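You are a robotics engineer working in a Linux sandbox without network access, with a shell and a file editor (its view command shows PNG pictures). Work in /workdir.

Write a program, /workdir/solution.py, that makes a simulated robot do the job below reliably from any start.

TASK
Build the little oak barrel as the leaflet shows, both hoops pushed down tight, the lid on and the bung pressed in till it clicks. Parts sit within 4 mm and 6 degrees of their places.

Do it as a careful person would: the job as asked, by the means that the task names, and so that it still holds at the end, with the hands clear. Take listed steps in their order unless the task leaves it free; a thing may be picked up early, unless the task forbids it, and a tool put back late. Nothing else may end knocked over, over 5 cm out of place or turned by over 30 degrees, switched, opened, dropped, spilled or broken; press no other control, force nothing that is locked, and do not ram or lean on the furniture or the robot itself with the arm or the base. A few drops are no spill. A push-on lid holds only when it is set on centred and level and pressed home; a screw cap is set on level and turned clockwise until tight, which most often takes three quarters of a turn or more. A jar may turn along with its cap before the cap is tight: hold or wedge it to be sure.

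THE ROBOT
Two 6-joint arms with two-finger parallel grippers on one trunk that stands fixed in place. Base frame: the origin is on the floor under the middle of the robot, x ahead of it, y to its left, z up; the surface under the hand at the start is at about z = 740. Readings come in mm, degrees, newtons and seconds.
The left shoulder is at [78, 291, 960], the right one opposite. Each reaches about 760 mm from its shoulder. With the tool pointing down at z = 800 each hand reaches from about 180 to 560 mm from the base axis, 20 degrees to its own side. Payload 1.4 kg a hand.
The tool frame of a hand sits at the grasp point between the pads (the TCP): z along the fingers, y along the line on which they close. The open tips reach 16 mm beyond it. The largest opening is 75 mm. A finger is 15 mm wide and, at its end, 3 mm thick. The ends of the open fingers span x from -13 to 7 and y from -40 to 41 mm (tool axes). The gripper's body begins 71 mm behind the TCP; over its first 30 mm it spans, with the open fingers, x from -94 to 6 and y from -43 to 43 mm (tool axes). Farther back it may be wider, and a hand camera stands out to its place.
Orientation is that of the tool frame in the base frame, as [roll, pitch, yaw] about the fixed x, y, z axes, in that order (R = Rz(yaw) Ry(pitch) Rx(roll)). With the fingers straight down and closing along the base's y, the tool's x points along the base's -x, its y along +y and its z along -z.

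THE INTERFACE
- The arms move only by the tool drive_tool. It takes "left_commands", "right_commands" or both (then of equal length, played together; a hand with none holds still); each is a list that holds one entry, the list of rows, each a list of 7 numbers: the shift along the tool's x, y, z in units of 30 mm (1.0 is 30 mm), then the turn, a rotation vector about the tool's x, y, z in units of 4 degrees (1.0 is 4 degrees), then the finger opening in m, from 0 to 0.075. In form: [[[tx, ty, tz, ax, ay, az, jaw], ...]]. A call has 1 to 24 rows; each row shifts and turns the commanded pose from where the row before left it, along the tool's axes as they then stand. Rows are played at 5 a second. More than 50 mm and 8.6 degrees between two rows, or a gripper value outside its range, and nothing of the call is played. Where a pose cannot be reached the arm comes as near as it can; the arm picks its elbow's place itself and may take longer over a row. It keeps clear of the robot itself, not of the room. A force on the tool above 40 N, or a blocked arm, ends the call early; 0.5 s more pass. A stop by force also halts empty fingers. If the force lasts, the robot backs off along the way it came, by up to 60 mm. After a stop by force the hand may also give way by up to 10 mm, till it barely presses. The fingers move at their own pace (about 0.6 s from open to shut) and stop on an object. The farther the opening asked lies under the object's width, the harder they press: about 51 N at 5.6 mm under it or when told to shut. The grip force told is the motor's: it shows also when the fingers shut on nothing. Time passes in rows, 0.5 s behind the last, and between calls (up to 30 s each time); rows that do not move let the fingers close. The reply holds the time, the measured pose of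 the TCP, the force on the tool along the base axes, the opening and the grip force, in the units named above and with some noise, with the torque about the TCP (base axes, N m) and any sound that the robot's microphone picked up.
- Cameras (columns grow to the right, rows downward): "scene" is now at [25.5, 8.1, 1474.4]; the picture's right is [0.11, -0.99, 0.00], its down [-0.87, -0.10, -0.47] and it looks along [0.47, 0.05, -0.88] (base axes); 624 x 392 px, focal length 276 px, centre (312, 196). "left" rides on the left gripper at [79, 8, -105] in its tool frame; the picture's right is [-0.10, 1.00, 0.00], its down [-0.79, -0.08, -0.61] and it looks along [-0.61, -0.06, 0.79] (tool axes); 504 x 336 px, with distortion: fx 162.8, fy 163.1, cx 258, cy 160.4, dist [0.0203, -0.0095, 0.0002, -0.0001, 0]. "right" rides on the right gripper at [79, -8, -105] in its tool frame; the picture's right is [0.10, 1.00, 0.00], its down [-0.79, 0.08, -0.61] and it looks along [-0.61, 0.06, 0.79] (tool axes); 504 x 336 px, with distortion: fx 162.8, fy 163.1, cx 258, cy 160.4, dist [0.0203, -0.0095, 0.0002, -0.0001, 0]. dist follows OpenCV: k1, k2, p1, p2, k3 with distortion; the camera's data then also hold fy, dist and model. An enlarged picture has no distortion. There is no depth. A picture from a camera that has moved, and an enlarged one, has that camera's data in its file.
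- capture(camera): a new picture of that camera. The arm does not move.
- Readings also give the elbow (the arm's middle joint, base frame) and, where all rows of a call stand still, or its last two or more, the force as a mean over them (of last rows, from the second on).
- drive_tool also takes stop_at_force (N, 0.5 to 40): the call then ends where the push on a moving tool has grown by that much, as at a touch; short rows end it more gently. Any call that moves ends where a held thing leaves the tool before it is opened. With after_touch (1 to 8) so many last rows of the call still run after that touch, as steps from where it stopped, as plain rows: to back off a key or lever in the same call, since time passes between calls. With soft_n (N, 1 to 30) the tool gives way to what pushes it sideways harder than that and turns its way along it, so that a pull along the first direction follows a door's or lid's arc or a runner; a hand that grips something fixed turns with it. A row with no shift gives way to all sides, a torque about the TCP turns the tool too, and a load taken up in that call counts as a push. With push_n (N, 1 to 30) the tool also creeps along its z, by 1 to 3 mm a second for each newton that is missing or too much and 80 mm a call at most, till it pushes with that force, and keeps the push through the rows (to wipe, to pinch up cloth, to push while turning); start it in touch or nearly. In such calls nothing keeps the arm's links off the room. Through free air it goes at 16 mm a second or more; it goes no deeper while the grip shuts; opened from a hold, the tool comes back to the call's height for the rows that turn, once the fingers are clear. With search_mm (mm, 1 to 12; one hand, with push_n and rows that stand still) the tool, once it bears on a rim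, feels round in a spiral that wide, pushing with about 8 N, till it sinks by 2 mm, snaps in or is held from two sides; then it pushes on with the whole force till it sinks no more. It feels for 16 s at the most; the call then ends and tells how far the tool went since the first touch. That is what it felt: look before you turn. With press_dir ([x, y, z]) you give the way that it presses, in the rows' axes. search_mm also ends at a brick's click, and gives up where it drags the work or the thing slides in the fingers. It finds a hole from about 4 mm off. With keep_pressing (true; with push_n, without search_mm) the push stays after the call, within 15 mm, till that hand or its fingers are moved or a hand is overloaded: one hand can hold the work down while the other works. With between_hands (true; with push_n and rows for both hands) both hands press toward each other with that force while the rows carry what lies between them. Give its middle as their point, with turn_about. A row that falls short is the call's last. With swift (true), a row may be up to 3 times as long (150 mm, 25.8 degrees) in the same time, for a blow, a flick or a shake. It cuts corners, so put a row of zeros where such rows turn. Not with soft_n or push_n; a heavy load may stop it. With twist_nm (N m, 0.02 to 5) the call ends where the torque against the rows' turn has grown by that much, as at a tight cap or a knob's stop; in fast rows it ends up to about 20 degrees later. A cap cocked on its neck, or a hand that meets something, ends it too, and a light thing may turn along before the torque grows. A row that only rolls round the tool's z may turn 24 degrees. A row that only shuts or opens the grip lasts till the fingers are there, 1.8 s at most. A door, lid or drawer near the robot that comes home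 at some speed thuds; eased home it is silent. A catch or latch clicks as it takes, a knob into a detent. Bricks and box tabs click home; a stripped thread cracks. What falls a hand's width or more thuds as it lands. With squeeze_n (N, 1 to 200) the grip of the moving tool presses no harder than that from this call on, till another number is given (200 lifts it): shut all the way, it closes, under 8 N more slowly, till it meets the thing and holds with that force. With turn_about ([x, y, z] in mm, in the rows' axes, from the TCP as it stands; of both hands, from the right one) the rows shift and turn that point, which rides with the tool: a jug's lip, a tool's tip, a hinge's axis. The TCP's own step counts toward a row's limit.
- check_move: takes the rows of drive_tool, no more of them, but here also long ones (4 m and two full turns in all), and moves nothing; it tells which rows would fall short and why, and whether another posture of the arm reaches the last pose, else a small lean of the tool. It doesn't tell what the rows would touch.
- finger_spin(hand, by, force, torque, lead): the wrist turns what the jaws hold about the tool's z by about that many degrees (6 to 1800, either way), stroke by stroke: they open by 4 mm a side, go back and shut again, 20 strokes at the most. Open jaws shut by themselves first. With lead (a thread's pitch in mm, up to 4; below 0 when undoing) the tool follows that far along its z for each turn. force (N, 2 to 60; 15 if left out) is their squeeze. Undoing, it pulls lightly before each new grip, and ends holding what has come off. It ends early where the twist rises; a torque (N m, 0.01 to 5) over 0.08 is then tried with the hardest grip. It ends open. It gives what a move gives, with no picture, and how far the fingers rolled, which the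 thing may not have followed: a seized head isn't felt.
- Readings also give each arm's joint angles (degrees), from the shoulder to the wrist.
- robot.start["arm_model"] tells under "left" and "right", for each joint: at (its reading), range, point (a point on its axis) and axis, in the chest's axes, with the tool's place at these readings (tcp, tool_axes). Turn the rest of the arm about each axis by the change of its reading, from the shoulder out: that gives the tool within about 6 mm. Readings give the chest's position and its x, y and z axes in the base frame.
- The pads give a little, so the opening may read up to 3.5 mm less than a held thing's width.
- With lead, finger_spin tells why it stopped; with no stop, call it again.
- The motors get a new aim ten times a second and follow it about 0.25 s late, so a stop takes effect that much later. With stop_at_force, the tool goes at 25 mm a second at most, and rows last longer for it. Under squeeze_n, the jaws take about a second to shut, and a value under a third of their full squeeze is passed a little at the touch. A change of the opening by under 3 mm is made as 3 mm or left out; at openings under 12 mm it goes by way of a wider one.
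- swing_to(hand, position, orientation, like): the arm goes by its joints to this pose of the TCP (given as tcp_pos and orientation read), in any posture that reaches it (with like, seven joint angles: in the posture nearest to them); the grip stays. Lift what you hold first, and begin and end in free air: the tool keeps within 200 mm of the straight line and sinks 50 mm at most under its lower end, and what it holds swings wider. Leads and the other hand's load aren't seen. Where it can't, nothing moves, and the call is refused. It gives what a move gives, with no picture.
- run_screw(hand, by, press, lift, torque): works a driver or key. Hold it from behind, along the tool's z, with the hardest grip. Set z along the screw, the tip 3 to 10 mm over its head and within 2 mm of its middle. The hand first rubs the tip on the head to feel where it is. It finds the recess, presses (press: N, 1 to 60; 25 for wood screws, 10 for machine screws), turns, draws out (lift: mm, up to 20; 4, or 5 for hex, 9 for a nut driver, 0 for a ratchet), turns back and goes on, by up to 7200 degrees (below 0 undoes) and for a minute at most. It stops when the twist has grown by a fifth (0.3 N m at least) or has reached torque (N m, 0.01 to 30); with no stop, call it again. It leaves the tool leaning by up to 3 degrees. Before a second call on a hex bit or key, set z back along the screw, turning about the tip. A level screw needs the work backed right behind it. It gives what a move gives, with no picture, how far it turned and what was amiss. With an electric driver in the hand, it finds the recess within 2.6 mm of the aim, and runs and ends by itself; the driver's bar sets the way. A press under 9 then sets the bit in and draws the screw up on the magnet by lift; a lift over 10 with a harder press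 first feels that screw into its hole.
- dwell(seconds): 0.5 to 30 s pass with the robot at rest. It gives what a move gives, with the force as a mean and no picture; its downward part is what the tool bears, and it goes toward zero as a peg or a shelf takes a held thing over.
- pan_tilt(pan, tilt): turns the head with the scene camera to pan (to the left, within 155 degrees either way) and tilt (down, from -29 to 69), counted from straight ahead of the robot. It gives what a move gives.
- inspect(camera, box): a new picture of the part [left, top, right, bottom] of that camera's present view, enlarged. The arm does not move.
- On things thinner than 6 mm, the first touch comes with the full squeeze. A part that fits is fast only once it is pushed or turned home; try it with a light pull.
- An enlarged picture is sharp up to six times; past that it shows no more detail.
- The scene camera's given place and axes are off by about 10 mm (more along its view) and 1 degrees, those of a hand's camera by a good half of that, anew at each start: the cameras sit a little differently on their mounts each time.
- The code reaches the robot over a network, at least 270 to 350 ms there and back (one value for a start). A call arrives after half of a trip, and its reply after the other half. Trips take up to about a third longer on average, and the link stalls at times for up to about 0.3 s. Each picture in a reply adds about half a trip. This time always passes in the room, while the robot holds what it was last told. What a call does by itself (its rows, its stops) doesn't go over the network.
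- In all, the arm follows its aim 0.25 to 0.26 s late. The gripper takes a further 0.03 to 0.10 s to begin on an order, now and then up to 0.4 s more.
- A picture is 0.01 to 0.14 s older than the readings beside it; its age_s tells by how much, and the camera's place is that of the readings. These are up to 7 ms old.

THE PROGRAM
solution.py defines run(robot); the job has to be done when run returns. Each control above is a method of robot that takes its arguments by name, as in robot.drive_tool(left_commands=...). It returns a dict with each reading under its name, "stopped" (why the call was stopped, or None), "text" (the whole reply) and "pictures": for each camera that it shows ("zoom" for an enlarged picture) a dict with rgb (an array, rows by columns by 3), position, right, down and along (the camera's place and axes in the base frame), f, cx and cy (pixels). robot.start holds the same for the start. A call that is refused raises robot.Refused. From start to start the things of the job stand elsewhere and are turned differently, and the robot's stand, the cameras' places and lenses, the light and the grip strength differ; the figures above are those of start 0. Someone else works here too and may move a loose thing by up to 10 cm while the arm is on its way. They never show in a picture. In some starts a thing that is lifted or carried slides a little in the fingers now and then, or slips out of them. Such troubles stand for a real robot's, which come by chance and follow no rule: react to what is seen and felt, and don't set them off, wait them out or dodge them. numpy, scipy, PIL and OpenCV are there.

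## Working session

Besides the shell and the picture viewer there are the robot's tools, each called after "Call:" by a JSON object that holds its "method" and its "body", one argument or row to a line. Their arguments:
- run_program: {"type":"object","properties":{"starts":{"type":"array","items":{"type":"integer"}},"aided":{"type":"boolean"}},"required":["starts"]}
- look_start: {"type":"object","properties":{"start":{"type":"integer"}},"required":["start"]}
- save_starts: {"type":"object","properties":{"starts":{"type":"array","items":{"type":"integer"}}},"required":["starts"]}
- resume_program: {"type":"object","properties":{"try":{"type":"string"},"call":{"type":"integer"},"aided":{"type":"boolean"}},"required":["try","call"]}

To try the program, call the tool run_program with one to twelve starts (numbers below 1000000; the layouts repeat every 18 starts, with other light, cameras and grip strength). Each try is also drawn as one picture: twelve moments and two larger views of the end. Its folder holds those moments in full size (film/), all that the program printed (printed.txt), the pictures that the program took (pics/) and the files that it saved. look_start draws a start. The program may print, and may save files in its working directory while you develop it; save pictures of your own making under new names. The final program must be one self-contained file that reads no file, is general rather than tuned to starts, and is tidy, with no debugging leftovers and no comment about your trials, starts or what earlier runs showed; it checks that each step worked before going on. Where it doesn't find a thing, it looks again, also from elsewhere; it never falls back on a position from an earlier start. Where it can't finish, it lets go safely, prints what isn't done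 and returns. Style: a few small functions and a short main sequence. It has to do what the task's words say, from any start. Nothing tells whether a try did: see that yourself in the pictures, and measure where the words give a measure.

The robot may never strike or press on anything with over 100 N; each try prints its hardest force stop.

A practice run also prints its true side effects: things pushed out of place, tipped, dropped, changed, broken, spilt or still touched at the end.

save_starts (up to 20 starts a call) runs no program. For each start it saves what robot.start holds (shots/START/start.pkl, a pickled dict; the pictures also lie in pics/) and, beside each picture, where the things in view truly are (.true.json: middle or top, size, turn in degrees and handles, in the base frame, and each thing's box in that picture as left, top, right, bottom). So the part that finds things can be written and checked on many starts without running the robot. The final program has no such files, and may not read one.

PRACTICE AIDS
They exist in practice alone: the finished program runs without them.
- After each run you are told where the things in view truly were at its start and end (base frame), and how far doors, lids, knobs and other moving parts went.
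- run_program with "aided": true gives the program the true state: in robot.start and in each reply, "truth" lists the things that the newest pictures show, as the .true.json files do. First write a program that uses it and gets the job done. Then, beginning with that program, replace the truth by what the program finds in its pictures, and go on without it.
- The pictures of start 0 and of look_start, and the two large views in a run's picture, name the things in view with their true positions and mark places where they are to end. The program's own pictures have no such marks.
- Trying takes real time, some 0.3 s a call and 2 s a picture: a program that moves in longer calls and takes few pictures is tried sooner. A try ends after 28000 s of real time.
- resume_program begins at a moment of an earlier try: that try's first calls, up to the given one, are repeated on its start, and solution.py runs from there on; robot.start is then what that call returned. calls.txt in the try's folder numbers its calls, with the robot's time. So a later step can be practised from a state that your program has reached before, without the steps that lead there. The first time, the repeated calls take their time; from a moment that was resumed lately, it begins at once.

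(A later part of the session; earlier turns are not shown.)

```bash
cd /workdir/dev; cat vis.py parts.py find.py
```

```text
# ---- Outlines in pictures

WOOD, IRON, DARK, HIDDEN = 1, 2, 3, 4


class Mesh:
    """A surface lofted through rings of points, of one material."""

    def __init__(self, rings, material):
        V = np.asarray(rings, float)
        B, D = np.roll(V, -1, 1), np.roll(V, -1, 0)
        self.V, self.material = V, material
        self.quads = np.stack([V, B, np.roll(B, -1, 0), D], 2)
        self.middle = self.quads.mean(2)
        self.normal = np.cross(self.quads[:, :, 2] - V, D - B)
        self.normal *= np.sign((self.normal * (self.middle - V.mean((0, 1)))).sum())

    def outline(self, eye):
        """Ends of the edges that lie between a face turned to the eye and one turned away."""
        front = (self.normal * (eye - self.middle)).sum(2) > 0
        a, b = front != np.roll(front, 1, 0), front != np.roll(front, 1, 1)
        return front, np.r_[self.quads[a][:, [0, 1]], self.quads[b][:, [0, 3]]]


def lathe(profile, material, n=48, sides=None):
    a = np.arange(n) * 2 * np.pi / n
    k = 1 if sides is None else 1 / np.cos((a + np.pi / sides) % (2 * np.pi / sides) - np.pi / sides)
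    return Mesh([np.c_[r * k * np.cos(a), r * k * np.sin(a), np.full(n, z)] for r, z in profile], material)


def block(low, high, material):
    (x0, y0, z0), (x1, y1, z1) = low, high
    ring = np.array([(x0, y0), (x1, y0), (x1, y1), (x0, y1)], float)
    mid = np.tile(ring.mean(0), (4, 1))
    return Mesh([np.c_[r, np.full(4, z)] for r, z in ((mid, z0), (ring, z0), (ring, z1), (mid, z1))], material)


def colour_cast(rgb):
    """How much redder than in white light the green mat looks in a picture."""
    r, g, b = np.moveaxis(np.log(cv2.GaussianBlur(rgb.astype(np.float32), (0, 0), 1.5) + 10), 2, 0)
    mat = (2 * g - r - b > .25) & (np.abs(r - g + .17) < .3) & (g > 3.8)
    return float(np.median((r - g)[mat])) + .2 if mat.any() else 0.


class View:
    """A picture, with its redness (wood above 0, the mat below, iron near 0)."""

    def __init__(self, pic, cast):
        self.f, self.centre = pic['f'], np.array([pic['cx'], pic['cy']]) - .5
        self.rgb = pic['rgb']  # dev
        rgb = cv2.GaussianBlur(pic['rgb'].astype(np.float32), (0, 0), .7)
        self.size = rgb.shape[:2]
        r, g, b = np.moveaxis(np.log(rgb + 10), 2, 0)
        tone = r - g + (g - b) / 2 * np.clip((rgb[..., 0] - 190) / 40, 0, 1)
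        self.tone = (tone - cast).astype(np.float32)
        self.red = (rgb[..., 0] * np.exp(-cast) - rgb[..., 1]).astype(np.float32)
        self.light = rgb.mean(2)

    def project(self, P):
        return self.f * P[..., :2] / np.maximum(P[..., 2:], 1) + self.centre


def sample(image, uv, border=cv2.BORDER_REPLICATE, kind=cv2.INTER_LINEAR):
    uv = uv.astype(np.float32).reshape(len(uv), -1, 2)
    return cv2.remap(image, uv[..., 0], uv[..., 1], kind, borderMode=border)


def render(view, things):
    """Label picture of [(mesh, pose in the camera's frame)]: 0 or a mesh's number from 1 on."""
    polygons, depth, label = [], [], []
    for k, (mesh, T) in enumerate(things):
        front, _ = mesh.outline(inv(T)[:3, 3])
        Q = apply(T, mesh.quads[front])
        Q = Q[Q[..., 2].min(1) > 20]
        polygons += list(np.round(view.project(Q) * 16).astype(np.int32))
        depth += list(np.linalg.norm(Q.mean(1), axis=1))
        label += [k + 1] * len(Q)
    image = np.zeros(view.size, np.uint8)
    for i in np.argsort(depth)[::-1]:
        cv2.fillConvexPoly(image, polygons[i], label[i], shift=4)
    return image


def edges(view, things, count):
    """Points on the visible outline of the first meshes: their mesh, place on it, outward normal and sign of the step in redness."""
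    image = render(view, things)
    material = np.array([0] + [m.material for m, _ in things])
    found = []
    for k, (mesh, T) in enumerate(things[:count]):
        E = mesh.outline(inv(T)[:3, 3])[1]
        length = np.linalg.norm(E[:, 1] - E[:, 0], axis=1)
        n = np.round(length / 2.5).astype(int) + (length > 0.5) * (length < 1.25)
        i = np.repeat(np.arange(len(E)), n)
        if not len(i):
            continue
        t = np.concatenate([(np.arange(m) + .5) / m for m in n if m])[:, None]
        P = E[i, 0] * (1 - t) + E[i, 1] * t
        uv, ends = view.project(apply(T, P)), view.project(apply(T, E[i]))
        normal = unit((ends[:, 1] - ends[:, 0])[:, ::-1] * [1, -1] + 1e-9)
        a, b = sample(image, uv[:, None] + normal[:, None] * [[-2.5], [2.5]], kind=cv2.INTER_NEAREST).T
        normal[b == k + 1] *= -1
        beyond = material[np.where(a == k + 1, b, a)]
        ok = ((a == k + 1) != (b == k + 1)) & np.isin(beyond, {WOOD: [0, IRON, DARK], IRON: [0, WOOD]}.get(mesh.material, []))
        ok &= (uv > 4).all(1) & (uv < np.array(view.size[::-1]) - 5).all(1)
        found.append(np.c_[np.full(len(P), k), P, uv, normal, np.full(len(P), mesh.material), beyond][ok])
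    return np.concatenate(found) if found else np.zeros((0, 10))


def match(view, E, reach):
    """How far along its normal each outline point lies from the picture's edge (nan where there is none)."""
    t = np.arange(-int(reach) - 3, int(reach) + 4)
    uv = E[:, None, 4:6] + E[:, None, 6:8] * t[:, None]
    across = E[:, None, 6:8][..., ::-1] * [1, -1]
    tone, red = (sum(sample(m, uv + across * s) for s in (-1.5, 0, 1.5)) / 3 for m in (view.tone, view.red))
    wood, to_wood = (E[:, 8:9] == WOOD), (E[:, 9:10] == WOOD)
    inside, outside = tone[:, :-6], tone[:, 6:]
    within, without = red[:, :-6], red[:, 6:]
    dull = (within > .55 * without) & ((inside < .2) | (within < -.5 * without)) & (outside < -.08)
    plain = np.where(E[:, 9:10] > 0, without < .5 * within, outside < .17)
    fits = np.where(wood, (inside > .17) & plain, np.where(to_wood, (within < .4 * without) & (outside > .17), dull))
    step = (red[:, :-2] - red[:, 2:]) * np.where(to_wood, -1, 1)
    score = np.maximum(step[:, 2:-2], 0) ** .5 * fits * (step[:, 2:-2] >= np.maximum(step[:, 1:-3], step[:, 3:-1])) * (step[:, 2:-2] > 1.5)
    best = np.argmax(score * np.exp(-.7 * (t[3:-3] / reach) ** 2), 1)
    i = np.arange(len(E))
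    a, b, c = (step[i, best + d] for d in (1, 2, 3))
    return np.where(score[i, best] > 0, t[best + 3] + (a - c) / (2 * np.minimum(a - 2 * b + c, -1e-6)), np.nan)


def telling(view, E):
    """Which outline points could be seen at all: iron shows only against wood or the mat."""
    tone = sample(view.tone, E[:, None, 4:6] + E[:, None, 6:8] * 4)[:, 0]
    return (E[:, 8] != IRON) | (E[:, 9] == WOOD) | (tone < -.08)


# ---- The shapes of the parts and of the robot

def stave_radius(z):
    return 64 - 12 * (z / 80) ** 2


def loft(rings, material):
    rings = np.array(rings, float)
    return Mesh([0 * rings[0] + rings[0].mean(0), *rings, 0 * rings[0] + rings[-1].mean(0)], material)


def stave_meshes():
    """A stave, with x outward and z along it, and its charred inside."""
    a = np.radians(np.linspace(-22.5, 22.5, 7))
    wood, char = [], []
    for z in (-80, -69, -58.5, -44, -30.5, -15, 0, 15, 30.5, 44, 58.5, 69, 80):
        inner = np.interp(abs(z), [30.5, 58.5], [51.5, 42]) * np.array([(1, np.tan(a[-1])), (1, -np.tan(a[-1]))])
        wood.append(np.c_[np.r_[stave_radius(z) * np.c_[np.cos(a), np.sin(a)], inner] - (53, 0), np.full(9, z)])
        char.append(wood[-1][[-2, -1, -1, -2]] - np.outer([.2, .2, .1, .1], [1, 0, 0]))
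    return [loft(wood, WOOD), loft(char[2:-2], DARK)]


SHAPES = {
    'stave': stave_meshes(),
    'foot': [lathe([(0, 0), (54, 0), (60, 25), (58.5, 25), (53.2, 4), (0, 4)], IRON), lathe([(0, 4.5), (41.7, 4.5), (41.7, 25.4), (0, 25.4)], WOOD, sides=8)],
    'large hoop': [lathe([(62.1, 0), (64.2, 0), (61.5, 17), (59.4, 17)], IRON)],
    'small hoop': [lathe([(58.3, 0), (60.3, 0), (56.1, 16.2), (54, 16.2)], IRON)],
    'lid': [lathe([(12, 0), (39, 0), (40, 7), (52.2, 7), (52.2, 15.4), (12, 15.4)], WOOD), lathe([(0, -1), (12, -1), (12, 0), (0, 0)], DARK),
            *(block((s * 32.2 - 5.3, -31.4, 15.4), (s * 32.2 + 5.3, 31.4, 29.6), WOOD) for s in (1, -1))],
    'bung': [lathe([(0, 0), (10, 0), (11.4, 2), (11.5, 10.8), (14.5, 10.8), (15.5, 28), (13.9, 30), (0, 30)], WOOD, 32)],
}
POINTS = {kind: np.unique(np.concatenate([m.V[:, ::-(-m.V.shape[1] // 24)].reshape(-1, 3) for m in meshes if m.material != DARK]), axis=0) for kind, meshes in SHAPES.items()}
PLAY = [1, 1, 1, .25, .25, .25]


def finger(side):
    rows = ((16, -4.5, 6.4, .1, 2.5, 1.5), (13, -6.7, 7, 0, 3.1, 2.5), (1, -17.2, 7.2, 0, 5.2, 5), (-12, -28.7, 7.8, .8, 7.2, 12),
            (-30, -44, 9.6, 1.8, 12.7, 22), (-45, -58, 11, 2.5, 18, 28))
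    return loft([np.array([(a, i, z), (b, i, z), (b, t, z), (a, u, z)]) * (1, side, 1) for z, a, b, i, t, u in rows], IRON)


FINGERS = {s: finger(s) for s in (1, -1)}
LIMBS = [(1, block((-40, -45, 0), (40, 45, 290), HIDDEN)), (2, block((-95, -40, -30), (-20, 40, 250), HIDDEN)),
         (3, block((-35, -40, -35), (75, 40, 110), HIDDEN)), (5, block((-35, -35, 0), (35, 35, 90), HIDDEN)),
         (5, block((-50, -50, 85), (48, 50, 112), HIDDEN))]


# ---- Finding the parts

GRID, CORNER = 2., np.array([130., -700.])
STAVES = [f'stave {i}' for i in range(8)]
PARTS = ['foot', 'lid', 'large hoop', 'small hoop', *STAVES, 'bung']
HEEL, FLOOR, TOP = (-6, 0, -80), 4, 164
PLACES = {'large hoop': ('foot', 116.7), 'small hoop': ('foot', 141.8), 'lid': ('foot', 157.9), 'bung': ('lid', 4.6)}


def kind_of(name):
    return name.rstrip(' 0123456789')


def heading(v):
    return np.degrees(np.arctan2(v[1], v[0]))


def seat(azimuth, out=0., up=0., lean=1.5):
    """A stave's pose in the foot's frame."""
    return turn('z', azimuth) @ shift(47 + out, 0, FLOOR + up) @ turn('y', lean) @ inv(shift(*HEEL))


def slot(world, name):
    return 45 * (round(heading(world.local[name][:3, 3]) / 45) % 8)


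def free_slots(world):
    taken = [slot(world, n) for n in world.on('foot') if n in STAVES]
    return [a for a in range(0, 360, 45) if a not in taken]


def lies(kind):
    """The ways in which a part can lie on the table, the usual one first."""
    upside_down = shift(z=POINTS[kind][:, 2].max()) @ turn('x', 180)
    return {'foot': [turn('z', a) for a in (0, 15, 30)],
            'stave': [shift(z=11.2) @ turn('y', -90), shift(z=11) @ turn('y', 90),
                      *(shift(z=20.3) @ turn('x', a) @ turn('y', -90) for a in (112.5, -112.5))],
            'bung': [np.eye(4), upside_down, *(turn('z', a) @ shift(-16, 0, 14) @ turn('y', 87) for a in range(0, 360, 45))],
            }.get(kind, [np.eye(4), upside_down])


def table_spread(kind, across):
    return [across, across, .5, *([1, .3] if kind == 'stave' else [.2, .2]), across / 3]


def on_map(layer, points):
    """The least that a map of the table holds under some points."""
    return sample(layer, ((points[:, :2] - CORNER) / GRID)[:, ::-1], cv2.BORDER_CONSTANT).min()


def work_area(seen):
    """The whole mat with a margin, and balls (x, y, z, radius) over the leaflet, which hides a piece of its far side and leans back."""
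    _, labels, stats, _ = cv2.connectedComponentsWithStats(np.pad(seen, 40).astype(np.uint8))
    largest = (labels == np.argmax(np.r_[0, stats[1:, 4]])).astype(np.uint8)
    mat = cv2.erode(cv2.dilate(largest, np.ones((75, 75))), np.ones((55, 55)))[40:-40, 40:-40].copy()
    edge = np.array([CORNER + GRID * np.array([np.flatnonzero(mat[:, j]).max(initial=0), j]) for j in range(170, 531, 20)])
    balls = [(x + 20 + h / 2, y, TABLE + h, 30) for x, y in edge if 450 < x < edge[:, 0].max() - 30 for h in range(10, 270, 50)]
    return mat, np.reshape(balls, (-1, 4))


def top_view(world, views, camera):
    """Masks of wood, iron and mat as seen from above. What is hidden by known things counts as mat."""
    x, y = np.meshgrid(CORNER[0] + GRID * np.arange(330), CORNER[1] + GRID * np.arange(700), indexing='ij')
    C = inv(world.pose(camera))
    c = apply(C, np.stack([x, y, 0 * x + TABLE + 14], -1))
    tone, light, known = layers = np.zeros((3, *x.shape), np.float32)
    for view in views:
        uv = view.project(c)
        inside = ((uv > 0) & (uv < np.array(view.size[::-1]) - 1)).all(-1) & (c[..., 2] > 1)
        mat_light = np.median(view.light[view.tone < -.1]) if (view.tone < -.1).any() else 100
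        label = cv2.dilate(render(view, [(m, C @ T) for _, m, T, _ in world.things([])]), np.ones((5, 5)))
        for layer, image in zip(layers, (view.tone, view.light / mat_light, label)):
            layer[inside] = sample(image, uv)[inside]
    wood, iron = (tone > .17) & (light > .3) & (known == 0), (light > 0) & (light < .55) & (tone < .17) & (known == 0)
    mat = (tone < -.08) & ~iron & (known == 0)
    if world.mat is None:
        world.mat, world.leaflet = work_area(mat)
    return [(m * world.mat).astype(np.float32) for m in (wood, iron, mat | (known > 0))]


def spots(kind, wood, iron, mat, area):
    """Likely (x, y, yaw) of parts of one kind, the best first."""
    u, v = np.mgrid[-50:51, -50:51] * GRID
    r = np.hypot(u, v)

    def mean(mask, where):
        return cv2.filter2D(mask, -1, (where / where.sum()).astype(np.float32), borderType=cv2.BORDER_CONSTANT)

    yaws = [0]
    if kind == 'stave':
        yaws, scores = range(-90, 90, 6), []
        for a in np.radians(yaws):
            along, across = np.abs(u * np.cos(a) + v * np.sin(a)), np.abs(v * np.cos(a) - u * np.sin(a))
            body = np.maximum(along - 80, across - .383 * stave_radius(np.minimum(along, 80)))
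            scores.append(mean(np.maximum(wood, .8 * iron), body < -1) * mean(1 - wood, (body > 1) & (body < 8)))
    elif kind == 'foot':
        scores = [mean(wood, r < 38) * mean(1 - wood - mat, (r > 48) & (r < 57))]
    elif kind == 'lid':
        scores = [mean(wood, (r > 16) & (r < 50)) * mean(1 - wood, (r > 56) & (r < 64))]
    elif kind == 'bung':
        scores = [mean(wood, r < 13) * mean(1 - wood, (r > 24) & (r < 32))]
    else:
        scores = [np.minimum(1.3 * mean(iron, (r > 55) & (r < 64)), 1) * mean(mat, r < 44) * (.5 + .5 * mean(mat, (r > 72) & (r < 80)))]
    score, best = np.max(scores, 0) * area, np.argmax(scores, 0)
    out = []
    while score.max() > .35 and len(out) < 3:
        i, j = np.unravel_index(score.argmax(), score.shape)
        out.append((*(CORNER + GRID * np.array([i, j])), yaws[best[i, j]]))
        cv2.circle(score, (int(j), int(i)), 18, 0, -1)
    return out


def nearest_view(world, views, camera, point):
    c = apply(inv(world.pose(camera)), point)
    return min(views, key=lambda v: np.abs(v.project(c) / v.size[::-1] - .5).max())


def guesses(world, views, camera, name):
    """Groups of (pose, spread, parent) at which a missing part may be: on the table, or fallen into its place."""
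    kind = kind_of(name)
    for x, y, yaw in spots(kind, *top_view(world, views, camera), world.mat):
        yield [(shift(x, y, TABLE) @ turn('z', yaw) @ lie, table_spread(kind, 25), None) for lie in lies(kind)]
    base, z = PLACES.get(name, ('foot', 0))
    if name in world.lifted and base in world.parent:
        if kind == 'stave':
            yield [(world.pose(base) @ seat(a), [1] * 6, base) for a in free_slots(world)]
        elif kind != 'foot':
            yield [(world.pose(base) @ shift(z=z + up), [2, 2, 4, 5, 5, 0], base) for up in (0, 8)]


def plausible(world, view, camera, name):
    """How well a part's place on the table bears out its outline: it lies on the mat, much of it shows, and a stave's char is where it is seen."""
    T, kind = inv(world.pose(camera)) @ world.pose(name), kind_of(name)
    label = render(view, [(mesh, T) for mesh in SHAPES[kind]])
    if not (label.any() and on_map(world.mat, world.pose(name)[None, :3, 3])):
        return 0
    shown = len(world.measure(view, camera, [name])[0]) / max(len(edges(view, [(mesh, T) for mesh in SHAPES[kind]], len(SHAPES[kind]))), 1)
    bright = view.red > .35 * np.percentile(view.red[label > 0], 95)
    return min(.4 + shown, 1) * (((label == 1) == bright)[label > 0].mean() ** .5 if kind == 'stave' else 1)


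def find(world, views, camera, name):
    """Looks for a part, and enters it if it is there."""
    kind, best = kind_of(name), (.55, None)
    doubt = 0 if kind in ('stave', 'foot') else .03 if name in world.lifted or camera != 'scene' else .25
    for group in list(guesses(world, views, camera, name)):
        for unusual, (T, spread, parent) in enumerate(group):
            view = nearest_view(world, views, camera, T[:3, 3])
            world.put(name, T, spread, parent)
            local, P, share = world.fit(view, camera, [name], 10)
            world.local[name] = local[name]
            score = (share[name] or 0) * (1 if parent else plausible(world, view, camera, name))
            best = max(best, (score - doubt * bool(unusual), (local, P, view, parent)), key=lambda b: b[0])
        if kind == 'stave' and best[1]:
            break
    world.parent.pop(name, None)
    world.score = best[0]  # dev
    if best[1]:
        world.local, world.P, view, world.parent[name] = best[1]
        if kind == 'lid':
            world.turn_over(name, turn('z', batten_yaw(world, view, camera)))
    return bool(best[1])


def follow_barrel(world, view):
    """Finds the barrel again in the head camera's picture, in case it has been pushed. Returns the share of its outline found."""
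    names, T, C = ['foot', *world.on('foot')], world.pose('foot'), inv(world.pose('scene'))
    things = world.things(names)
    label = render(view, [(mesh, C @ P) for _, mesh, P, _ in things])
    own, wood = (np.array([0] + [test(name, mesh) for name, mesh, _, _ in things], np.float32)[label]
                 for test in (lambda n, m: n in names, lambda n, m: n in names and m.material == WOOD))
    rim = cv2.dilate(own, np.ones((9, 9))) - own
    rows, columns = cv2.boundingRect(rim.astype(np.uint8))[1::2], cv2.boundingRect(rim.astype(np.uint8))[::2]
    pattern = (wood / wood.sum() - rim / rim.sum())[rows[0]:sum(rows), columns[0]:sum(columns)]
    seen = cv2.matchTemplate((view.tone > .17).astype(np.float32), pattern, cv2.TM_CCORR)
    moves = np.c_[np.mgrid[-110:111:3, -110:111:3].reshape(2, -1).T, np.zeros(74 ** 2)]
    middle = apply(T, (0, 0, 70))
    uv = view.project(apply(C, middle + moves)) - view.project(apply(C, middle)) + (columns[0], rows[0])
    best = (-1, None)
    for move in (np.zeros(3), moves[np.argmax(sample(seen, uv, cv2.BORDER_CONSTANT))]):
        for yaw in (0, -12, 12):
            world.put('foot', shift(*move) @ T @ turn('z', yaw), table_spread('foot', 10))
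            local, P, share = world.fit(view, 'scene', names, 8)
            best = max(best, (np.mean([s for s in share.values() if s is not None] or [0]) - abs(yaw) / 300, (local, P)), key=lambda b: b[0])
    world.local, world.P = best[1]
    return best[0]


def batten_yaw(world, view, camera):
    """How far the lid's battens are turned from where they were thought to be."""
    T, light = inv(world.pose(camera)) @ world.pose('lid'), np.log(view.light + 10)
    x, y = np.meshgrid(np.add.outer([-37.5, -26.9, 26.9, 37.5], [-1.2, 1.2]), np.linspace(-28, 28, 20), indexing='ij')
    lines = np.stack([x, y, 0 * x + 29.6], -1)

    def contrast(yaw):
        seen = sample(light, view.project(apply(T @ turn('z', yaw), lines)))
        return np.abs((seen[::2] - seen[1::2]).mean(1)).sum()
    return max(np.arange(-90, 90, 1.), key=contrast)
```

```bash
cd /workdir; cat dev/dbg.py dev/lib.py dev/mk.sh dev/final.sh dev/res.py dev/full.py; ls runs/048_start43 | head -80; head -c 9000 runs/048_start43/log.txt
```

```text
import pickle, time
np.set_printoptions(precision=1, suppress=True, linewidth=170)


class Counted:
    def __init__(self, robot, n=0):
        self._r, self.n, self.start, self.Refused = robot, n, robot.start, robot.Refused

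    def chaos(self, f, kw):
        rig = CUR['rig']
        for h in SIDE:
            key = h + '_commands'
            if key in kw and rig.world.on(h) and rig.jaw[h] == 0 and len([k for k in kw if k.endswith('_commands')]) == 1:
                rows = kw[key][0]
                for i, r in enumerate(rows):
                    if CUR['rng'].random() < CUR['chaos'](rig, rig.world.on(h)[0]) * 30 * np.linalg.norm(r[:3]):
                        jaw = min(rig.world.gap[h] + 14, 75) / 1000
                        f(**{key: [rows[:i] + [[*q[:6], jaw] for q in (rows[i:] + [[0] * 7] * 3)[:3]]]})
                        self.n += 1
                        self.last = self._r.drive_tool(**{key: [[[0] * 7] * 4]})
                        self.last['stopped'] = 'CHAOS the held thing left the tool'
                        log(f'   !! [{self.n}] CHAOS drop of {rig.world.on(h)[0]} row {i}/{len(rows)} at', self.last[h + '_tcp_pos'])
                        CUR['drops'] = CUR.get('drops', 0) + 1
                        return True

    def __getattr__(self, k):
        f = getattr(self._r, k)
        def g(*a, **kw):
            self.n += 1
            if k == 'drive_tool' and CUR.get('chaos') and self.chaos(f, kw):
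                return self.last
            self.last = f(*a, **kw)
            r = self.last
            extra = [l for l in r.get('text', '').split('\n') if l and not l.startswith(('left_', 'right_', 'time_s', 'chest', 'head pan', 'left joints allow', 'right joints allow', 'stops so far'))] if k in ('drive_tool', 'dwell') else []
            if k == 'check_move' and 'every row' not in r['text']:
                log(f'   ?? [{self.n}] {len(list(kw.values())[0][0])} rows', r['text'][:230])
            if extra or r.get('stopped'):
                log(f'   !! [{self.n}]', ' / '.join(extra or [r.get('stopped')]).split('; the commanded')[0].replace('the force on the tool changed by as much as was asked', 'touch')[:200])
            return self.last
        return g


def overlay(w, view, camera, names):
    E, owner, _ = w.measure(view, camera, names)
    im = view.rgb.copy()
    if len(E):
        for (u, v), k in zip(E[:, 4:6], match(view, E, 3)):
            cv2.circle(im, (int(u + .5), int(v + .5)), 0, (0, 255, 255) if abs(k) < 1.2 else (255, 0, 0), -1)
    return im


_see = World.see
CUR = {}


def see(self, view, camera, sought, *a, **kw):
    n = CUR['rig'].robot.n
    if CUR.get('keep') == 'all':
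        pickle.dump((self.__dict__, dict(cast=CUR['rig'].lens[camera.split()[0]]['cast'], rgb=view.rgb, f=view.f, cx=view.centre[0] + .5, cy=view.centre[1] + .5), camera, list(sought)), open(f'see{n:03d}.pkl', 'wb'))
    C0 = inv(self.pose(camera))
    before = {k: C0 @ self.pose(k) for k in sought}
    shares = _see(self, view, camera, sought, *a, **kw)
    C1 = inv(self.pose(camera))
    out = []
    for k, v in shares.items():
        if v is not None:
            d = to_vec(inv(before[k]) @ C1 @ self.pose(k))
            out.append(f"{k.replace('stave ', 's').replace(' hoop', '')} {v*100:.0f}" + (f'/{np.linalg.norm(d[:3]):.0f}' if np.linalg.norm(d[:3]) > 3 else ''))
    log(f'  [{n}] {camera}:', ', '.join(out))
    cv2.imwrite(f'o{n:03d}.jpg', overlay(self, view, camera, list(sought))[..., ::-1], [cv2.IMWRITE_JPEG_QUALITY, 92])
    return shares


World.see = see


def log(*a):
    with open('log.txt', 'a') as f:
        print(*a, file=f)


def dump(rig, tag):
    d = {k: v for k, v in rig.__dict__.items() if k not in ('robot', 'world')}
    pickle.dump((rig.robot.n, d, rig.world.__dict__), open(f'ck_{tag}.pkl', 'wb'))


def begin(robot, path=None):
    if path is None:
        rig = Rig(Counted(robot))
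    else:
        n, d, wd = pickle.load(open(path, 'rb'))
        rig = Rig.__new__(Rig)
        rig.__dict__.update(d)
        for l in rig.lens.values():
            l.setdefault('cast', colour_cast(l['rgb']))
        rig.world = World()
        rig.world.__dict__.update(wd)
        rig.robot = Counted(robot, n)
    CUR['rig'] = rig
    return rig



def _wrap(name, after=None):
    f = globals()[name]
    def g(*a, **kw):
        args = [x[:3, 3].round() if isinstance(x, np.ndarray) else round(x, 1) if isinstance(x, float) else x for x in a if not isinstance(x, (Rig, World, list, View, dict, tuple))]
        if after is None:
            log(f'> {name}', *args)
        out = f(*a, **kw)
        if after:
            log(f'< {name}', *args, after(out, *a))
        return out
    globals()[name] = g


def _pose(w, n):
    return (w.parent[n], w.pose(n)[:3, 3], 'x', w.pose(n)[:3, 0], 'z', w.pose(n)[:3, 2]) if n in w.parent else None


_wrap('next_grip', lambda out, rig, n, h, g: f'{out[0]} {out[1][:3, 3]} z {out[1][:3, 2]} tried {len(rig.world.tried)}')
for _n in 'take put_aside put_down hand_over insert place_hoop press_hoop place_lid press_lid place_bung press_bung survey let_go'.split():
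    _wrap(_n)
FITTING = {k: tuple(globals()[f.__name__] for f in v) for k, v in FITTING.items()}
_wrap('find', lambda out, w, v, c, n: f'{w.score:.2f} ' + ' '.join(map(str, _pose(w, n) or ['NOT FOUND'])))
_wrap('press_rim', lambda out, rig, n, y: f'{out} {to_vec(rig.world.local[n])}')
_wrap('follow_barrel', lambda out, w, v: f'{out:.2f} {to_vec(w.pose("foot"))}')
_wrap('insert', lambda out, rig, n, a: f'{to_vec(inv(seat(a)) @ rig.world.local[n])}')
_wrap('leave', lambda out, rig, h, n, s: f'{to_vec(rig.world.local[n])}')
_regard, _play, _do_step, _recover = regard, Rig.play, do_step, recover


def regard(rig, name, *o):
    L = inv(rig.world.local[name])
    out = _regard(rig, name, *o)
    d = to_vec(rig.world.local[name] @ L)
    if np.abs(d).max() > 1.5:
        log('    slid', d)
    return out


def play(self, paths, settle=1, **options):
    out = _play(self, paths, settle, **options)
    if options or not any(paths.values()):
        for h in paths:
            err = (self.read[h][:3, 3] - paths[h][-1][:3, 3]) if paths[h] else ''
            log(f'    [{self.robot.n}] {h} {self.world.pose(h)[:3, 3]} short {err} F {out[h + "_force"]} gap {out[h + "_finger_gap"]}')
    return out


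Rig.play = play


def do_step(rig, step):
    log(f'== {step} [{rig.robot.n}] t={rig.reply["time_s"]}')
    dump(rig, f'{rig.robot.n:03d}')
    try:
        _do_step(rig, step)
    except Exception as e:
        log(f'TROUBLE [{rig.robot.n}]', str(e)[:150], '' if isinstance(e, Trouble) else 'EXC ' + __import__('traceback').format_exc())
        dump(rig, f't{rig.robot.n:03d}')
        raise


def recover(rig):
    try:
        _recover(rig)
    except Exception as e:
        log(f'TROUBLE in recover [{rig.robot.n}]', str(e)[:150], '' if isinstance(e, Trouble) else 'EXC ' + __import__('traceback').format_exc())
        raise


_picture = Rig.picture


def picture(self, camera, *a, **kw):
    v = _picture(self, camera, *a, **kw)
    if camera == 'scene' or not a:
        pickle.dump((self.world.__dict__, dict(cast=self.lens[camera.split()[0]]['cast'], rgb=v.rgb, f=v.f, cx=v.centre[0] + .5, cy=v.centre[1] + .5), camera, []), open(f'pic{self.robot.n:03d}.pkl', 'wb'))
    return v


Rig.picture = picture
import pickle, json, glob, time
for f in 'core vis parts world find plan'.split():
    exec(open(f'/workdir/dev/{f}.py').read())
def load_survey(p):
    wd, vs = pickle.load(open(p,'rb'))
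    w = World(); w.__dict__.update(wd)
    views=[]
    for d in vs:
        views.append(View(dict(rgb=d['rgb'], f=d['f'], cx=d['centre'][0]+.5, cy=d['centre'][1]+.5)))
    return w, views
def truth(n):
    out={}
    for f in glob.glob(f'/workdir/shots/{n}/pics/*.true.json'):
        for t in json.load(open(f))['things']:
            out[(t['name'],)+tuple(t['centre'])]=t
    return list(out.values())
def overlay(w, view, camera, names, scale=1):
    E,owner,_=w.measure(view,camera,names)
    im=cv2.resize(view.rgb,None,fx=scale,fy=scale,interpolation=cv2.INTER_CUBIC)
    if len(E):
        d=match(view,E,3)
        for (u,v),k in zip(E[:,4:6],d):
            cv2.circle(im,(int((u+.5)*scale),int((v+.5)*scale)),0 if scale==1 else 1,(0,255,255) if abs(k)<1.2 else (255,0,0),-1)
    return im
def save(p, im): cv2.imwrite(p, np.ascontiguousarray(im[...,::-1]))
np.set_printoptions(precision=2, suppress=True, linewidth=170)
def load_see(p):
    wd,pic,cam,sought=pickle.load(open(p,'rb'))
    w=World(); w.__dict__.update(wd)
    return w,View(pic,pic['cast'] if 'cast' in pic else colour_cast(pic['rgb']) if cam=='scene' else 0),cam,sought
def load_ck(p):
    n,d,wd=pickle.load(open(p,'rb')); w=World(); w.__dict__.update(wd); return w
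#!/bin/bash
cd /workdir/dev; cat core.py vis.py parts.py world.py find.py plan.py rig.py job.py dbg.py $1 > ../solution.py; python3 -c "import ast;ast.parse(open('../solution.py').read())"
#!/bin/bash
cd /workdir/dev; cat head.py core.py vis.py parts.py world.py find.py plan.py rig.py job.py main.py | grep -v '# dev$' > ../solution.py; python3 undefined.py ../solution.py; wc ../solution.py
#!/usr/bin/env python3
"""res.py 'run:ck[:stop[:chaos[:seed]]]' ..."""
import sys, os, pickle, subprocess
rows = []
for a in sys.argv[1:]:
    run, ck, stop, chaos, seed = (a.split(';') + [''] * 5)[:5]
    p = f'/workdir/runs/{run}/ck_{ck}.pkl'
    assert os.path.exists(p), p
    r = pickle.load(open(p, 'rb'))[1]['reply']
    rows.append(f"    ({[*r['left_tcp_pos'], *r['right_tcp_pos'], r['time_s']]}, '{p}', lambda rig, full: {stop or False}, lambda rig, name: {chaos or 0}, {seed or 0}),")
open('/workdir/dev/resume_main.py', 'w').write('\n\nRESUMES = [\n' + '\n'.join(rows) + '''
]


def run(robot):
    s = robot.start
    _, path, stop, chaos, seed = min(RESUMES, key=lambda r: np.abs(np.array(r[0]) - [*s['left_tcp_pos'], *s['right_tcp_pos'], s['time_s']]).sum())
    print(path)
    rig = begin(robot, path)
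    CUR['keep'] = 'all'
    CUR['rng'], CUR['drops'], CUR['chaos'] = np.random.default_rng(seed), 0, chaos
    global undone
    full = undone
    undone = lambda rig: [] if stop(rig, full) else full(rig)
    if 'ck_t' in path:
        recover(rig)
    build(rig)
    print(full(rig))
''')
subprocess.run('./mk.sh resume_main.py && python3 undefined.py ../solution.py && echo built', shell=True, cwd='/workdir/dev')

def run(robot):
    rig = begin(robot)
    CUR['keep'] = 'all'
    try:
        survey(rig)
        calibrate(rig)
        build(rig)
    except Exception as trouble:
        print(f'Stopped: {trouble}')
    for hand in SIDE:
        let_go(rig, hand)
    rest_hands(rig)
    print('Not done: ' + ', '.join(undone(rig)) if undone(rig) else 'The barrel is built.')
calls.txt
ck_017.pkl
ck_031.pkl
ck_076.pkl
ck_111.pkl
ck_123.pkl
ck_135.pkl
ck_t021.pkl
ck_t064.pkl
ck_t099.pkl
ck_t111.pkl
ck_t123.pkl
ck_t135.pkl
film
film.png
log.txt
o006.jpg
o009.jpg
o010.jpg
o012.jpg
o013.jpg
o015.jpg
o016.jpg
o020.jpg
o030.jpg
o034.jpg
o036.jpg
o040.jpg
o043.jpg
o048.jpg
o052.jpg
o054.jpg
o058.jpg
o061.jpg
o069.jpg
o075.jpg
o079.jpg
o084.jpg
o088.jpg
o090.jpg
o094.jpg
o096.jpg
o104.jpg
o110.jpg
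o116.jpg
o122.jpg
o128.jpg
o134.jpg
pic003.pkl
pic004.pkl
pic005.pkl
pic006.pkl
pic021.pkl
pic027.pkl
pic028.pkl
pic029.pkl
pic030.pkl
pic072.pkl
pic073.pkl
pic074.pkl
pic075.pkl
pic107.pkl
pic108.pkl
pic109.pkl
pic110.pkl
pic119.pkl
pic120.pkl
pic121.pkl
pic122.pkl
pic131.pkl
pic132.pkl
pic133.pkl
pic134.pkl
pics
printed.txt
see006.pkl
see009.pkl
see010.pkl
see012.pkl
see013.pkl
> survey
  [6] scene: 
  [6] scene: 
  [6] scene: 
< find scene foot 0.83 None [457.6 113.9 740. ] x [ 1.  0. -0.] z [ 0. -0.  1.]
< find scene lid 0.92 None [471.7 -38.9 740. ] x [ 0.4 -0.9 -0. ] z [-0. -0.  1.]
< find scene large hoop 0.90 None [500.5 296.3 740. ] x [ 1.  0. -0.] z [ 0. -0.  1.]
< find scene small hoop 0.84 None [450.6 549.8 740. ] x [ 1.  0. -0.] z [0. 0. 1.]
< find scene stave 0 0.98 None [294.1 -47.3 751.2] x [0. 0. 1.] z [-1.  -0.1  0. ]
< find scene stave 1 0.98 None [ 279.1 -217.5  751.2] x [0. 0. 1.] z [-1. -0.  0.]
< find scene stave 2 0.98 None [297.  288.5 751.2] x [ 0. -0.  1.] z [-1.  -0.1 -0. ]
< find scene stave 3 0.98 None [280.5 372.3 751.3] x [-0. -0.  1.] z [-1. -0. -0.]
< find scene stave 4 0.98 None [ 279.8 -130.5  751.2] x [0. 0. 1.] z [-1.  0.  0.]
< find scene stave 5 0.98 None [281.8 182.3 751.2] x [ 0. -0.  1.] z [-1.  -0.2 -0. ]
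< find scene stave 6 0.96 None [266.6 514.6 751.2] x [0. 0. 1.] z [-0.9  0.4 -0. ]
< find scene stave 7 0.89 None [ 254.9 -336.4  751.2] x [0. 0. 1.] z [-1.  0. -0.]
< find scene bung 0.92 None [309.8  77.  740. ] x [ 1.  0. -0.] z [ 0. -0.  1.]
  [9] left camera: foot 61/44, lid 86/57, large 81/39, small 85/40, s0 52/55, s2 99/21, s3 100/15, s5 99/30, s6 100/19, bung 86/42, left 98/13
  [10] right camera: foot 67/17, lid 87/17, large 92/18, s0 92/16, s1 99/16, s4 99/16, s5 47/16, s7 100/16, bung 83/16, right 100/7
  [12] left camera: foot 68/13, lid 89/13, large 90/13, s0 85/13, s1 64/13, s2 97/12, s4 67/13, s5 95/12, s7 68/13, bung 86/13, left 74
  [13] right camera: foot 65/8, lid 77/6, large 90/10, small 86/14, s0 96/5, s1 100/5, s2 43/9, s3 79/11, s4 100/5, s5 60/8, s6 89/13, bung 82/7, right 83
  [15] left camera: foot 81/4, large 87/4, small 85/4, s2 87/4, s3 99/4, s5 85/5, s6 100/4, left 95
  [16] right camera: lid 82/3, s1 100/4, s4 58/4, s7 100/4, right 95
== foot [17] t=32.9
> put_aside stave 0
> take stave 0
< next_grip stave 0 right [9. 0. 1.] z [-1. -0. -0.] tried 1
  [20] right camera: s0 0/3, s4 100/4, bung 97, right 89
< find right camera stave 0 0.88 None [333.3  19.2 751.3] x [ 0. -0.  1.] z [-1.  -0.1 -0. ]
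TROUBLE [21] the stave is not where it was 
   !! [22] left hand out of reach, approached as far as the arm can: row 4 (row 4: joint 4 at its end (1 is at the shoulder); short by 4.0 mm and 0.0 degrees)
> survey
  [30] scene: s1 100, s7 81
  [30] scene: large 84, small 81, s2 99, s3 99, s6 100
  [30] scene: foot 75, lid 97, s4 100, s5 100, bung 92, s0 100
== foot [31] t=54.8
> put_aside stave 4
> take stave 4
< next_grip stave 4 right [9. 0. 1.] z [-1. -0. -0.] tried 2
  [34] right camera: s1 99, s4 99, s0 89, right 92
  [36] right camera: s1 96, s4 99, s0 18, right 98
    [37] right [ 285.6 -135.1  759.2] short [ 1.2 -1.  -0.8] F [-1.1, -0.4, 0.2] gap 66.7
    [38] right [ 285.5 -135.6  758.6] short  F [0.9, 1.0, 0.6] gap 47.3
  [40] right camera: foot 90, lid 72, s1 99, s4 96, bung 97, s0 83
> put_down stave 4 [ 340. -140.  751.]
  [43] right camera: foot 82, lid 82, s1 100, s4 96, s0 51
    [45] right [ 339.8 -140.9  758.5] short [-0.3 -0.9  0.4] F [-0.2, -0.4, 1.6] gap 47.3
    [46] right [ 340.  -140.8  758.1] short  F [-0.5, -0.9, 0.3] gap 66.3
  [48] right camera: s1 100, s4 99, s0 70, right 96
> put_aside bung
> take bung
< next_grip bung left [ 0.   3.3 34.1] z [-0.  -0.3 -1. ] tried 1
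  [52] left camera: bung 83, s0 79
  [54] left camera: bung 91, s0 77, left 22
    [55] left [313.3  73.7 773.6] short [-2.3 -2.7 -0.8] F [1.4, 0.6, 1.3] gap 53.0
    [56] left [313.4  74.  773.2] short  F [0.1, 0.6, 1.5] gap 29.3
  [58] left camera: s4 70, bung 68, s0 100
    slid [ 0.2 -2.2  0.9  0.3 -1.  -0.2]
> put_down bung [420. 200. 740.]
  [61] left camera: foot 58/3, bung 76
    slid [ 0.7 -0.2 -1.8 -0.7 -0.5  0.2]
   !! [63] stopped in row 6 (left hand): touch
    [63] left [420.4 198.5 775.7] short [ 0.1 -1.   4.4] F [-0.9, 0.1, 1.2] gap 29.3
   !! [64] stopped in row 3 (left hand): touch
    [64] left [420.2 199.5 775.5] short [-0.2 -0.1  4.2] F [-2.3, -0.2, 0.9] gap 29.3
TROUBLE [64] something is in the way of the left hand 
    [65] left [420.2 199.5 775.4] short  F [-1.7, 0.4, 0.9] gap 29.3
  [69] left camera: large 83/4, s2 90/3, bung 82
    slid [-0.7  0.   1.8  0.3 -0.9  0.7]
> survey
  [75] scene: s1 100, s7 81
  [75] scene: large 86, small 82, s2 100, s3 99, s6 100
  [75] scene: foot 75, lid 97, s4 100, s5 100, s0 100
== foot [76] t=121.7
> put_aside bung
> put_down bung [420. 360. 740.]
  [79] left camera: large 82, bung 82
    [81] left [420.3 358.7 774.9] short [ 0.8 -1.3  2.1] F [-0.5, -0.5, 6.6] gap 29.3
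    [82] left [419.6 358.6 773.2] short  F [-1.2, 0.0, 1.1] gap 53.2
  [84] left camera: large 100, bung 68
> take foot
< next_grip foot left [40.  44.7 27.6] z [ 0.  -0.3 -0.9] tried 1
  [88] left camera: foot 72, lid 100, s4 24, s0 100
  [90] left camera: foot 68, lid 82, s4 48, s0 97, left 60
    [91] left [503.7 156.8 767.3] short [ 0.6  0.9 -0.2] F [-1.1, 0.2, 0.5] gap 15.2
    [92] left [502.5 156.4 766.4] short  F [-2.7, 0.7, 0.5] gap 2.9
  [94] left camera: foot 86, s1 92, s4 100, s7 89, s0 100
    slid [-2.1  0.2 -0.2 -0.7  0.1  0.7]
> put_down foot [330.   0. 740.]
  [96] left camera: foot 86, lid 62, s1 94, s4 92, s7 93, s0 75
   !! [98] stopped in row 4 (left hand): touch
    [98] left [347.1  53.5 783.4] short [ 0.4 -3.9 18.3] F [-0.5, 3.1, 6.0] gap 2.9
   !! [99] stopped in row 4 (left hand): touch
    [99] left [346.8  52.8 783.6] short [ 0.1 -4.5 18.3] F [0.4, 1.3, 6.2] gap 2.9
TROUBLE [99] something is in the way of the left hand 
    [100] left [346.8  52.6 783.6] short  F [1.0, 2.1, 4.8] gap 2.9
  [104] left camera: foot 84, lid 100, s2 39/3, s3 100/3, s5 100, bung 72/4, s0 25
> survey
  [110] scene: s1 100, s7 81
  [110] scene: large 84, small 84, s2 99, s3 100, s6 99
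  [110] scene: lid 96, s4 100, s5 100, s0 20
< find scene stave 0 0.98 None [334.7  17.4 751.2] x [0. 0. 1.] z [-1.  -0.1  0. ]
== foot [111] t=175.4
> put_aside stave 2
> take stave 2
TROUBLE [111] the stave is out of reach 
    [112] left [309.2 339.6 959.2] short  F [1.5, -0.3, -1.8] gap 2.9
   !! [114] left hand out of reach, approached as far as the arm can: row 5 (row 5: joint 4 at its end (1 is at the shoulder); short by 8.0 mm and 0.0 degrees)
  [116] left camera: foot 88, lid 100, s2 42, s3 100, s5 100, bung 79, s0 70
> survey
  [122] scene: s1 100, s7 81
  [122] scene: large 87, small 81, s2 99, s3 100, s6 100
  [122] scene: lid 96, s4 100, s5 100, s0 100
== foot [123] t=193.0
> put_aside stave 2
> take stave 2
TROUBLE [123] the stave is out of reach 
    [124] left [309.9 339.8 959.3] short  F [-0.3, -0.8, -1.6] gap 2.9
   !! [126] left hand out of reach, approached as far as the arm can: row 5 (row 5: joint 4 at its end (1 is at the shoulder); short by 10.0 mm and 0.0 degrees)
  [128] left camera: foot 87, lid 99, s2 39, s3 100, s5 100, bung 75, s0 74
> survey
  [134] scene: s1 99, s7 80
  [134] scene: large 87, small 84, s2 99, s3 100, s6 100
  [134] scene: lid 96, s4 100, s5 100, s0 100
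== foot [135] t=210.5
> put_aside stave 2
> take stave 2
TROUBLE [135] the stave is out of reach 
> let_go left
   !! [138] stopped in row 9 (left hand): touch
    [138] left [310.5 331.  805. ] short [ 1.1 -8.4  5. ] F [0.1, -0.4, -1.7] gap 2.9
    [139] left [310.1 332.4 805.3] short  F [0.3, 0.2, 0.4] gap 74.9
> let_go right
```

```bash
cd /workdir; grep -n "TROUBLE\|!!" runs/048_start54/log.txt | head -30; n=$(grep -n TROUBLE runs/048_start54/log.txt | head -1 | cut -d: -f1); sed -n "$((n-12)),$((n+70))p" runs/048_start54/log.txt | cut -c1-220
```

```text
31:TROUBLE [23] the stave is not where it was 
123:   !! [152] stopped in row 6 (right hand): touch
263:   !! [336] heard: thud / stopped in row 5 (right hand): the held thing left the tool
264:TROUBLE [336] stopped in row 5 (right hand): the held thing left the tool; the commanded pose is now the measured one 
284:TROUBLE [361] the stave is not where it was 
302:TROUBLE [384] the stave is not where it was 
320:TROUBLE [407] the stave is not where it was 
338:TROUBLE [430] the stave is not where it was 
354:TROUBLE [450] the stave is not where it was 
  [10] right camera: foot 56/71, lid 0/52, large 94/99, small 97/129, s0 93/49, s1 80/37, s2 99/27, s3 100/14, s4 77/86, s5 85/109, s6 57/98, right 76/13
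  [12] left camera: foot 73/8, lid 65/10, large 90/6, small 88/5, s0 99/8, s1 93/9, s2 89/10, s3 87/11, s4 100/5, s5 54, s6 99/4, bung 74/13, left 77, right 28/10
  [13] right camera: foot 62/16, lid 67/15, large 89/19, small 69/23, s0 96/15, s1 90/15, s2 99/15, s3 100/15, s4 92/19, s5 90/22, s6 80/21, s7 90/26, bung 57/18, left 25/15, right 72
  [15] left camera: foot 78, large 86, s4 98, s5 100, s6 100, s7 100, left 91
  [16] right camera: lid 80, s1 86, s2 94, s3 76, bung 58, right 89
== foot [17] t=32.8
> put_aside stave 0
> take stave 0
< next_grip stave 0 right [9. 0. 1.] z [-1. -0. -0.] tried 1
  [20] right camera: foot 73/3, s0 99/4, s1 85/5, right 94
  [22] right camera: foot 71, s0 0, s1 91, right 85
< find right camera stave 0 0.91 None [451.5  28.6 751.3] x [-0. -0.  1.] z [-1.   0.1  0. ]
TROUBLE [23] the stave is not where it was 
> survey
  [32] scene: s3 99, bung 86
  [32] scene: large 91, small 92, s4 100, s5 100, s6 100, s7 97
  [32] scene: foot 80, lid 95, s1 100, s2 100, s0 100
== foot [33] t=58.5
> put_aside stave 1
> take stave 1
< next_grip stave 1 right [9. 0. 1.] z [-1. -0. -0.] tried 2
  [36] right camera: foot 100, s1 100, s2 94, s0 72, right 94
  [38] right camera: foot 100, s1 99, s2 81, s0 56, right 91
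    [39] right [422.2 -92.4 759.6] short [ 0.2 -0.1 -0.7] F [0.4, -0.5, 1.0] gap 66.0
    [40] right [422.7 -93.  759.1] short  F [-0.6, -0.7, 1.8] gap 47.6
  [42] right camera: foot 84, s1 93, s2 99, s3 31, s0 95
> put_down stave 1 [ 540. -260.  751.]
  [45] right camera: s1 93, s2 75, s3 73
    [47] right [ 539.2 -260.5  759.2] short [-0.2  0.6  0.9] F [-1.2, 0.2, 3.6] gap 47.6
    [48] right [ 538.9 -259.9  758.6] short  F [-2.1, -1.2, 0.8] gap 66.6
  [50] right camera: s1 100, s2 71, s3 81, right 94
> put_aside stave 0
> take stave 0
< next_grip stave 0 left [ 9.  0. 51.] z [-1. -0. -0.] tried 1
  [54] left camera: foot 83/4, lid 93/4, s0 98/4, left 80
  [56] left camera: foot 74, lid 79, s0 98, left 86
    [57] left [400.5  32.9 757.8] short [-0.2  0.7 -2.7] F [2.2, -2.3, 0.7] gap 66.6
    [58] left [401.2  33.1 758.1] short  F [-0.8, 1.5, -0.2] gap 44.5
  [60] left camera: foot 89, s1 97, s2 22, s0 85
    slid [-1.8  0.9  0.4 -0.9  0.8  0.4]
> put_down stave 0 [360. 140. 751.]
  [63] left camera: s4 91, s0 82
    [65] left [307.4 142.8 756.2] short [-0.2 -1.1 -0.9] F [-1.0, 0.5, 0.0] gap 44.5
    [66] left [307.4 143.1 756.3] short  F [0.4, 0.2, 0.1] gap 66.6
  [68] left camera: s4 92, s0 98, left 93
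> take foot
< next_grip foot left [-59.9   3.3  27.6] z [ 0.2 -0.3 -0.9] tried 1
  [72] left camera: foot 83, s0 88
  [74] left camera: foot 82, left 76
    [75] left [473.2 110.9 767.8] short [0.1 0.5 0.4] F [-0.5, -0.6, 1.1] gap 15.0
    [76] left [473.2 110.1 767.8] short  F [-1.5, 1.0, 2.3] gap 2.7
  [78] left camera: foot 76, lid 83
> put_down foot [330.   0. 740.]
  [80] left camera: foot 85, lid 93, s1 100, s2 92
    [82] left [273.7 -19.1 765.9] short [ 0.1  0.5 -1.3] F [-0.7, 0.0, -1.2] gap 2.7
    [83] left [276.6 -20.5 766.7] short  F [-0.6, 0.7, 0.2] gap 14.6
  [85] left camera: foot 83/3, lid 96
== staves [86] t=142.9
> take stave 0
< next_grip stave 0 left [9. 0. 1.] z [-1. -0. -0.] tried 1
  [89] left camera: foot 69, s4 100, s0 100, left 98
  [91] left camera: foot 74, s4 64, s0 99, left 99
    [92] left [358.2 140.4 759.2] short [ 0.3  0.2 -0.9] F [0.1, 0.0, 1.0] gap 66.3
    [93] left [358.2 140.8 758.9] short  F [0.1, 0.0, 0.7] gap 47.3
  [95] left camera: foot 70, lid 0, large 100, s2 23, s4 100, s0 93
> hand_over stave 0
  [97] left camera: foot 80/4, s2 63, s3 64/3, bung 84, s0 77
  [100] right camera: s4 95/4, s5 97/5, s6 95/5, s7 53/6, s0 69
  [102] right camera: s4 98, s5 75, s6 92, s7 22, s0 70
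    [104] right [257.   65.6 964. ] short  F [-0.9, -2.1, -0.1] gap 14.3
    [105] left [286.3 122.4 934.9] short  F [1.8, -0.9, 0.6] gap 70.4
  [107] left camera: foot 79, s2 61, s3 64, bung 82, s0 96
  [108] right camera: s4 95, s5 96, s6 95, s7 88, s0 68
> insert stave 0 315
  [111] right camera: foot 78, lid 86, large 86, small 100/3, s4 88, s5 70, s6 87, s0 84
  [113] right camera: foot 81, lid 92, large 80, s4 84, s6 89, s0 83
  [115] right camera: foot 84, lid 96, large 89, s4 83, s6 88, s0 85
    [116] right [377.1 -22.9 899.3] short [-0.1  0.3  2.1] F [0.1, -0.4, 0.8] gap 14.3
    [117] right [376.4 -22.1 892.1] short [0.2 1.  2.3] F [1.8, 1.6, 4.6] gap 14.3
    [118] right [376.1 -22.4 891.3] short  F [0.4, 1.0, 1.1] gap 28.2
  [120] right camera: foot 85, s0 93, right 100
< insert stave 0 315 [ 0.3  1.5  0.9 -0.2 -0.2 -0.1]
== staves [121] t=205.9
```

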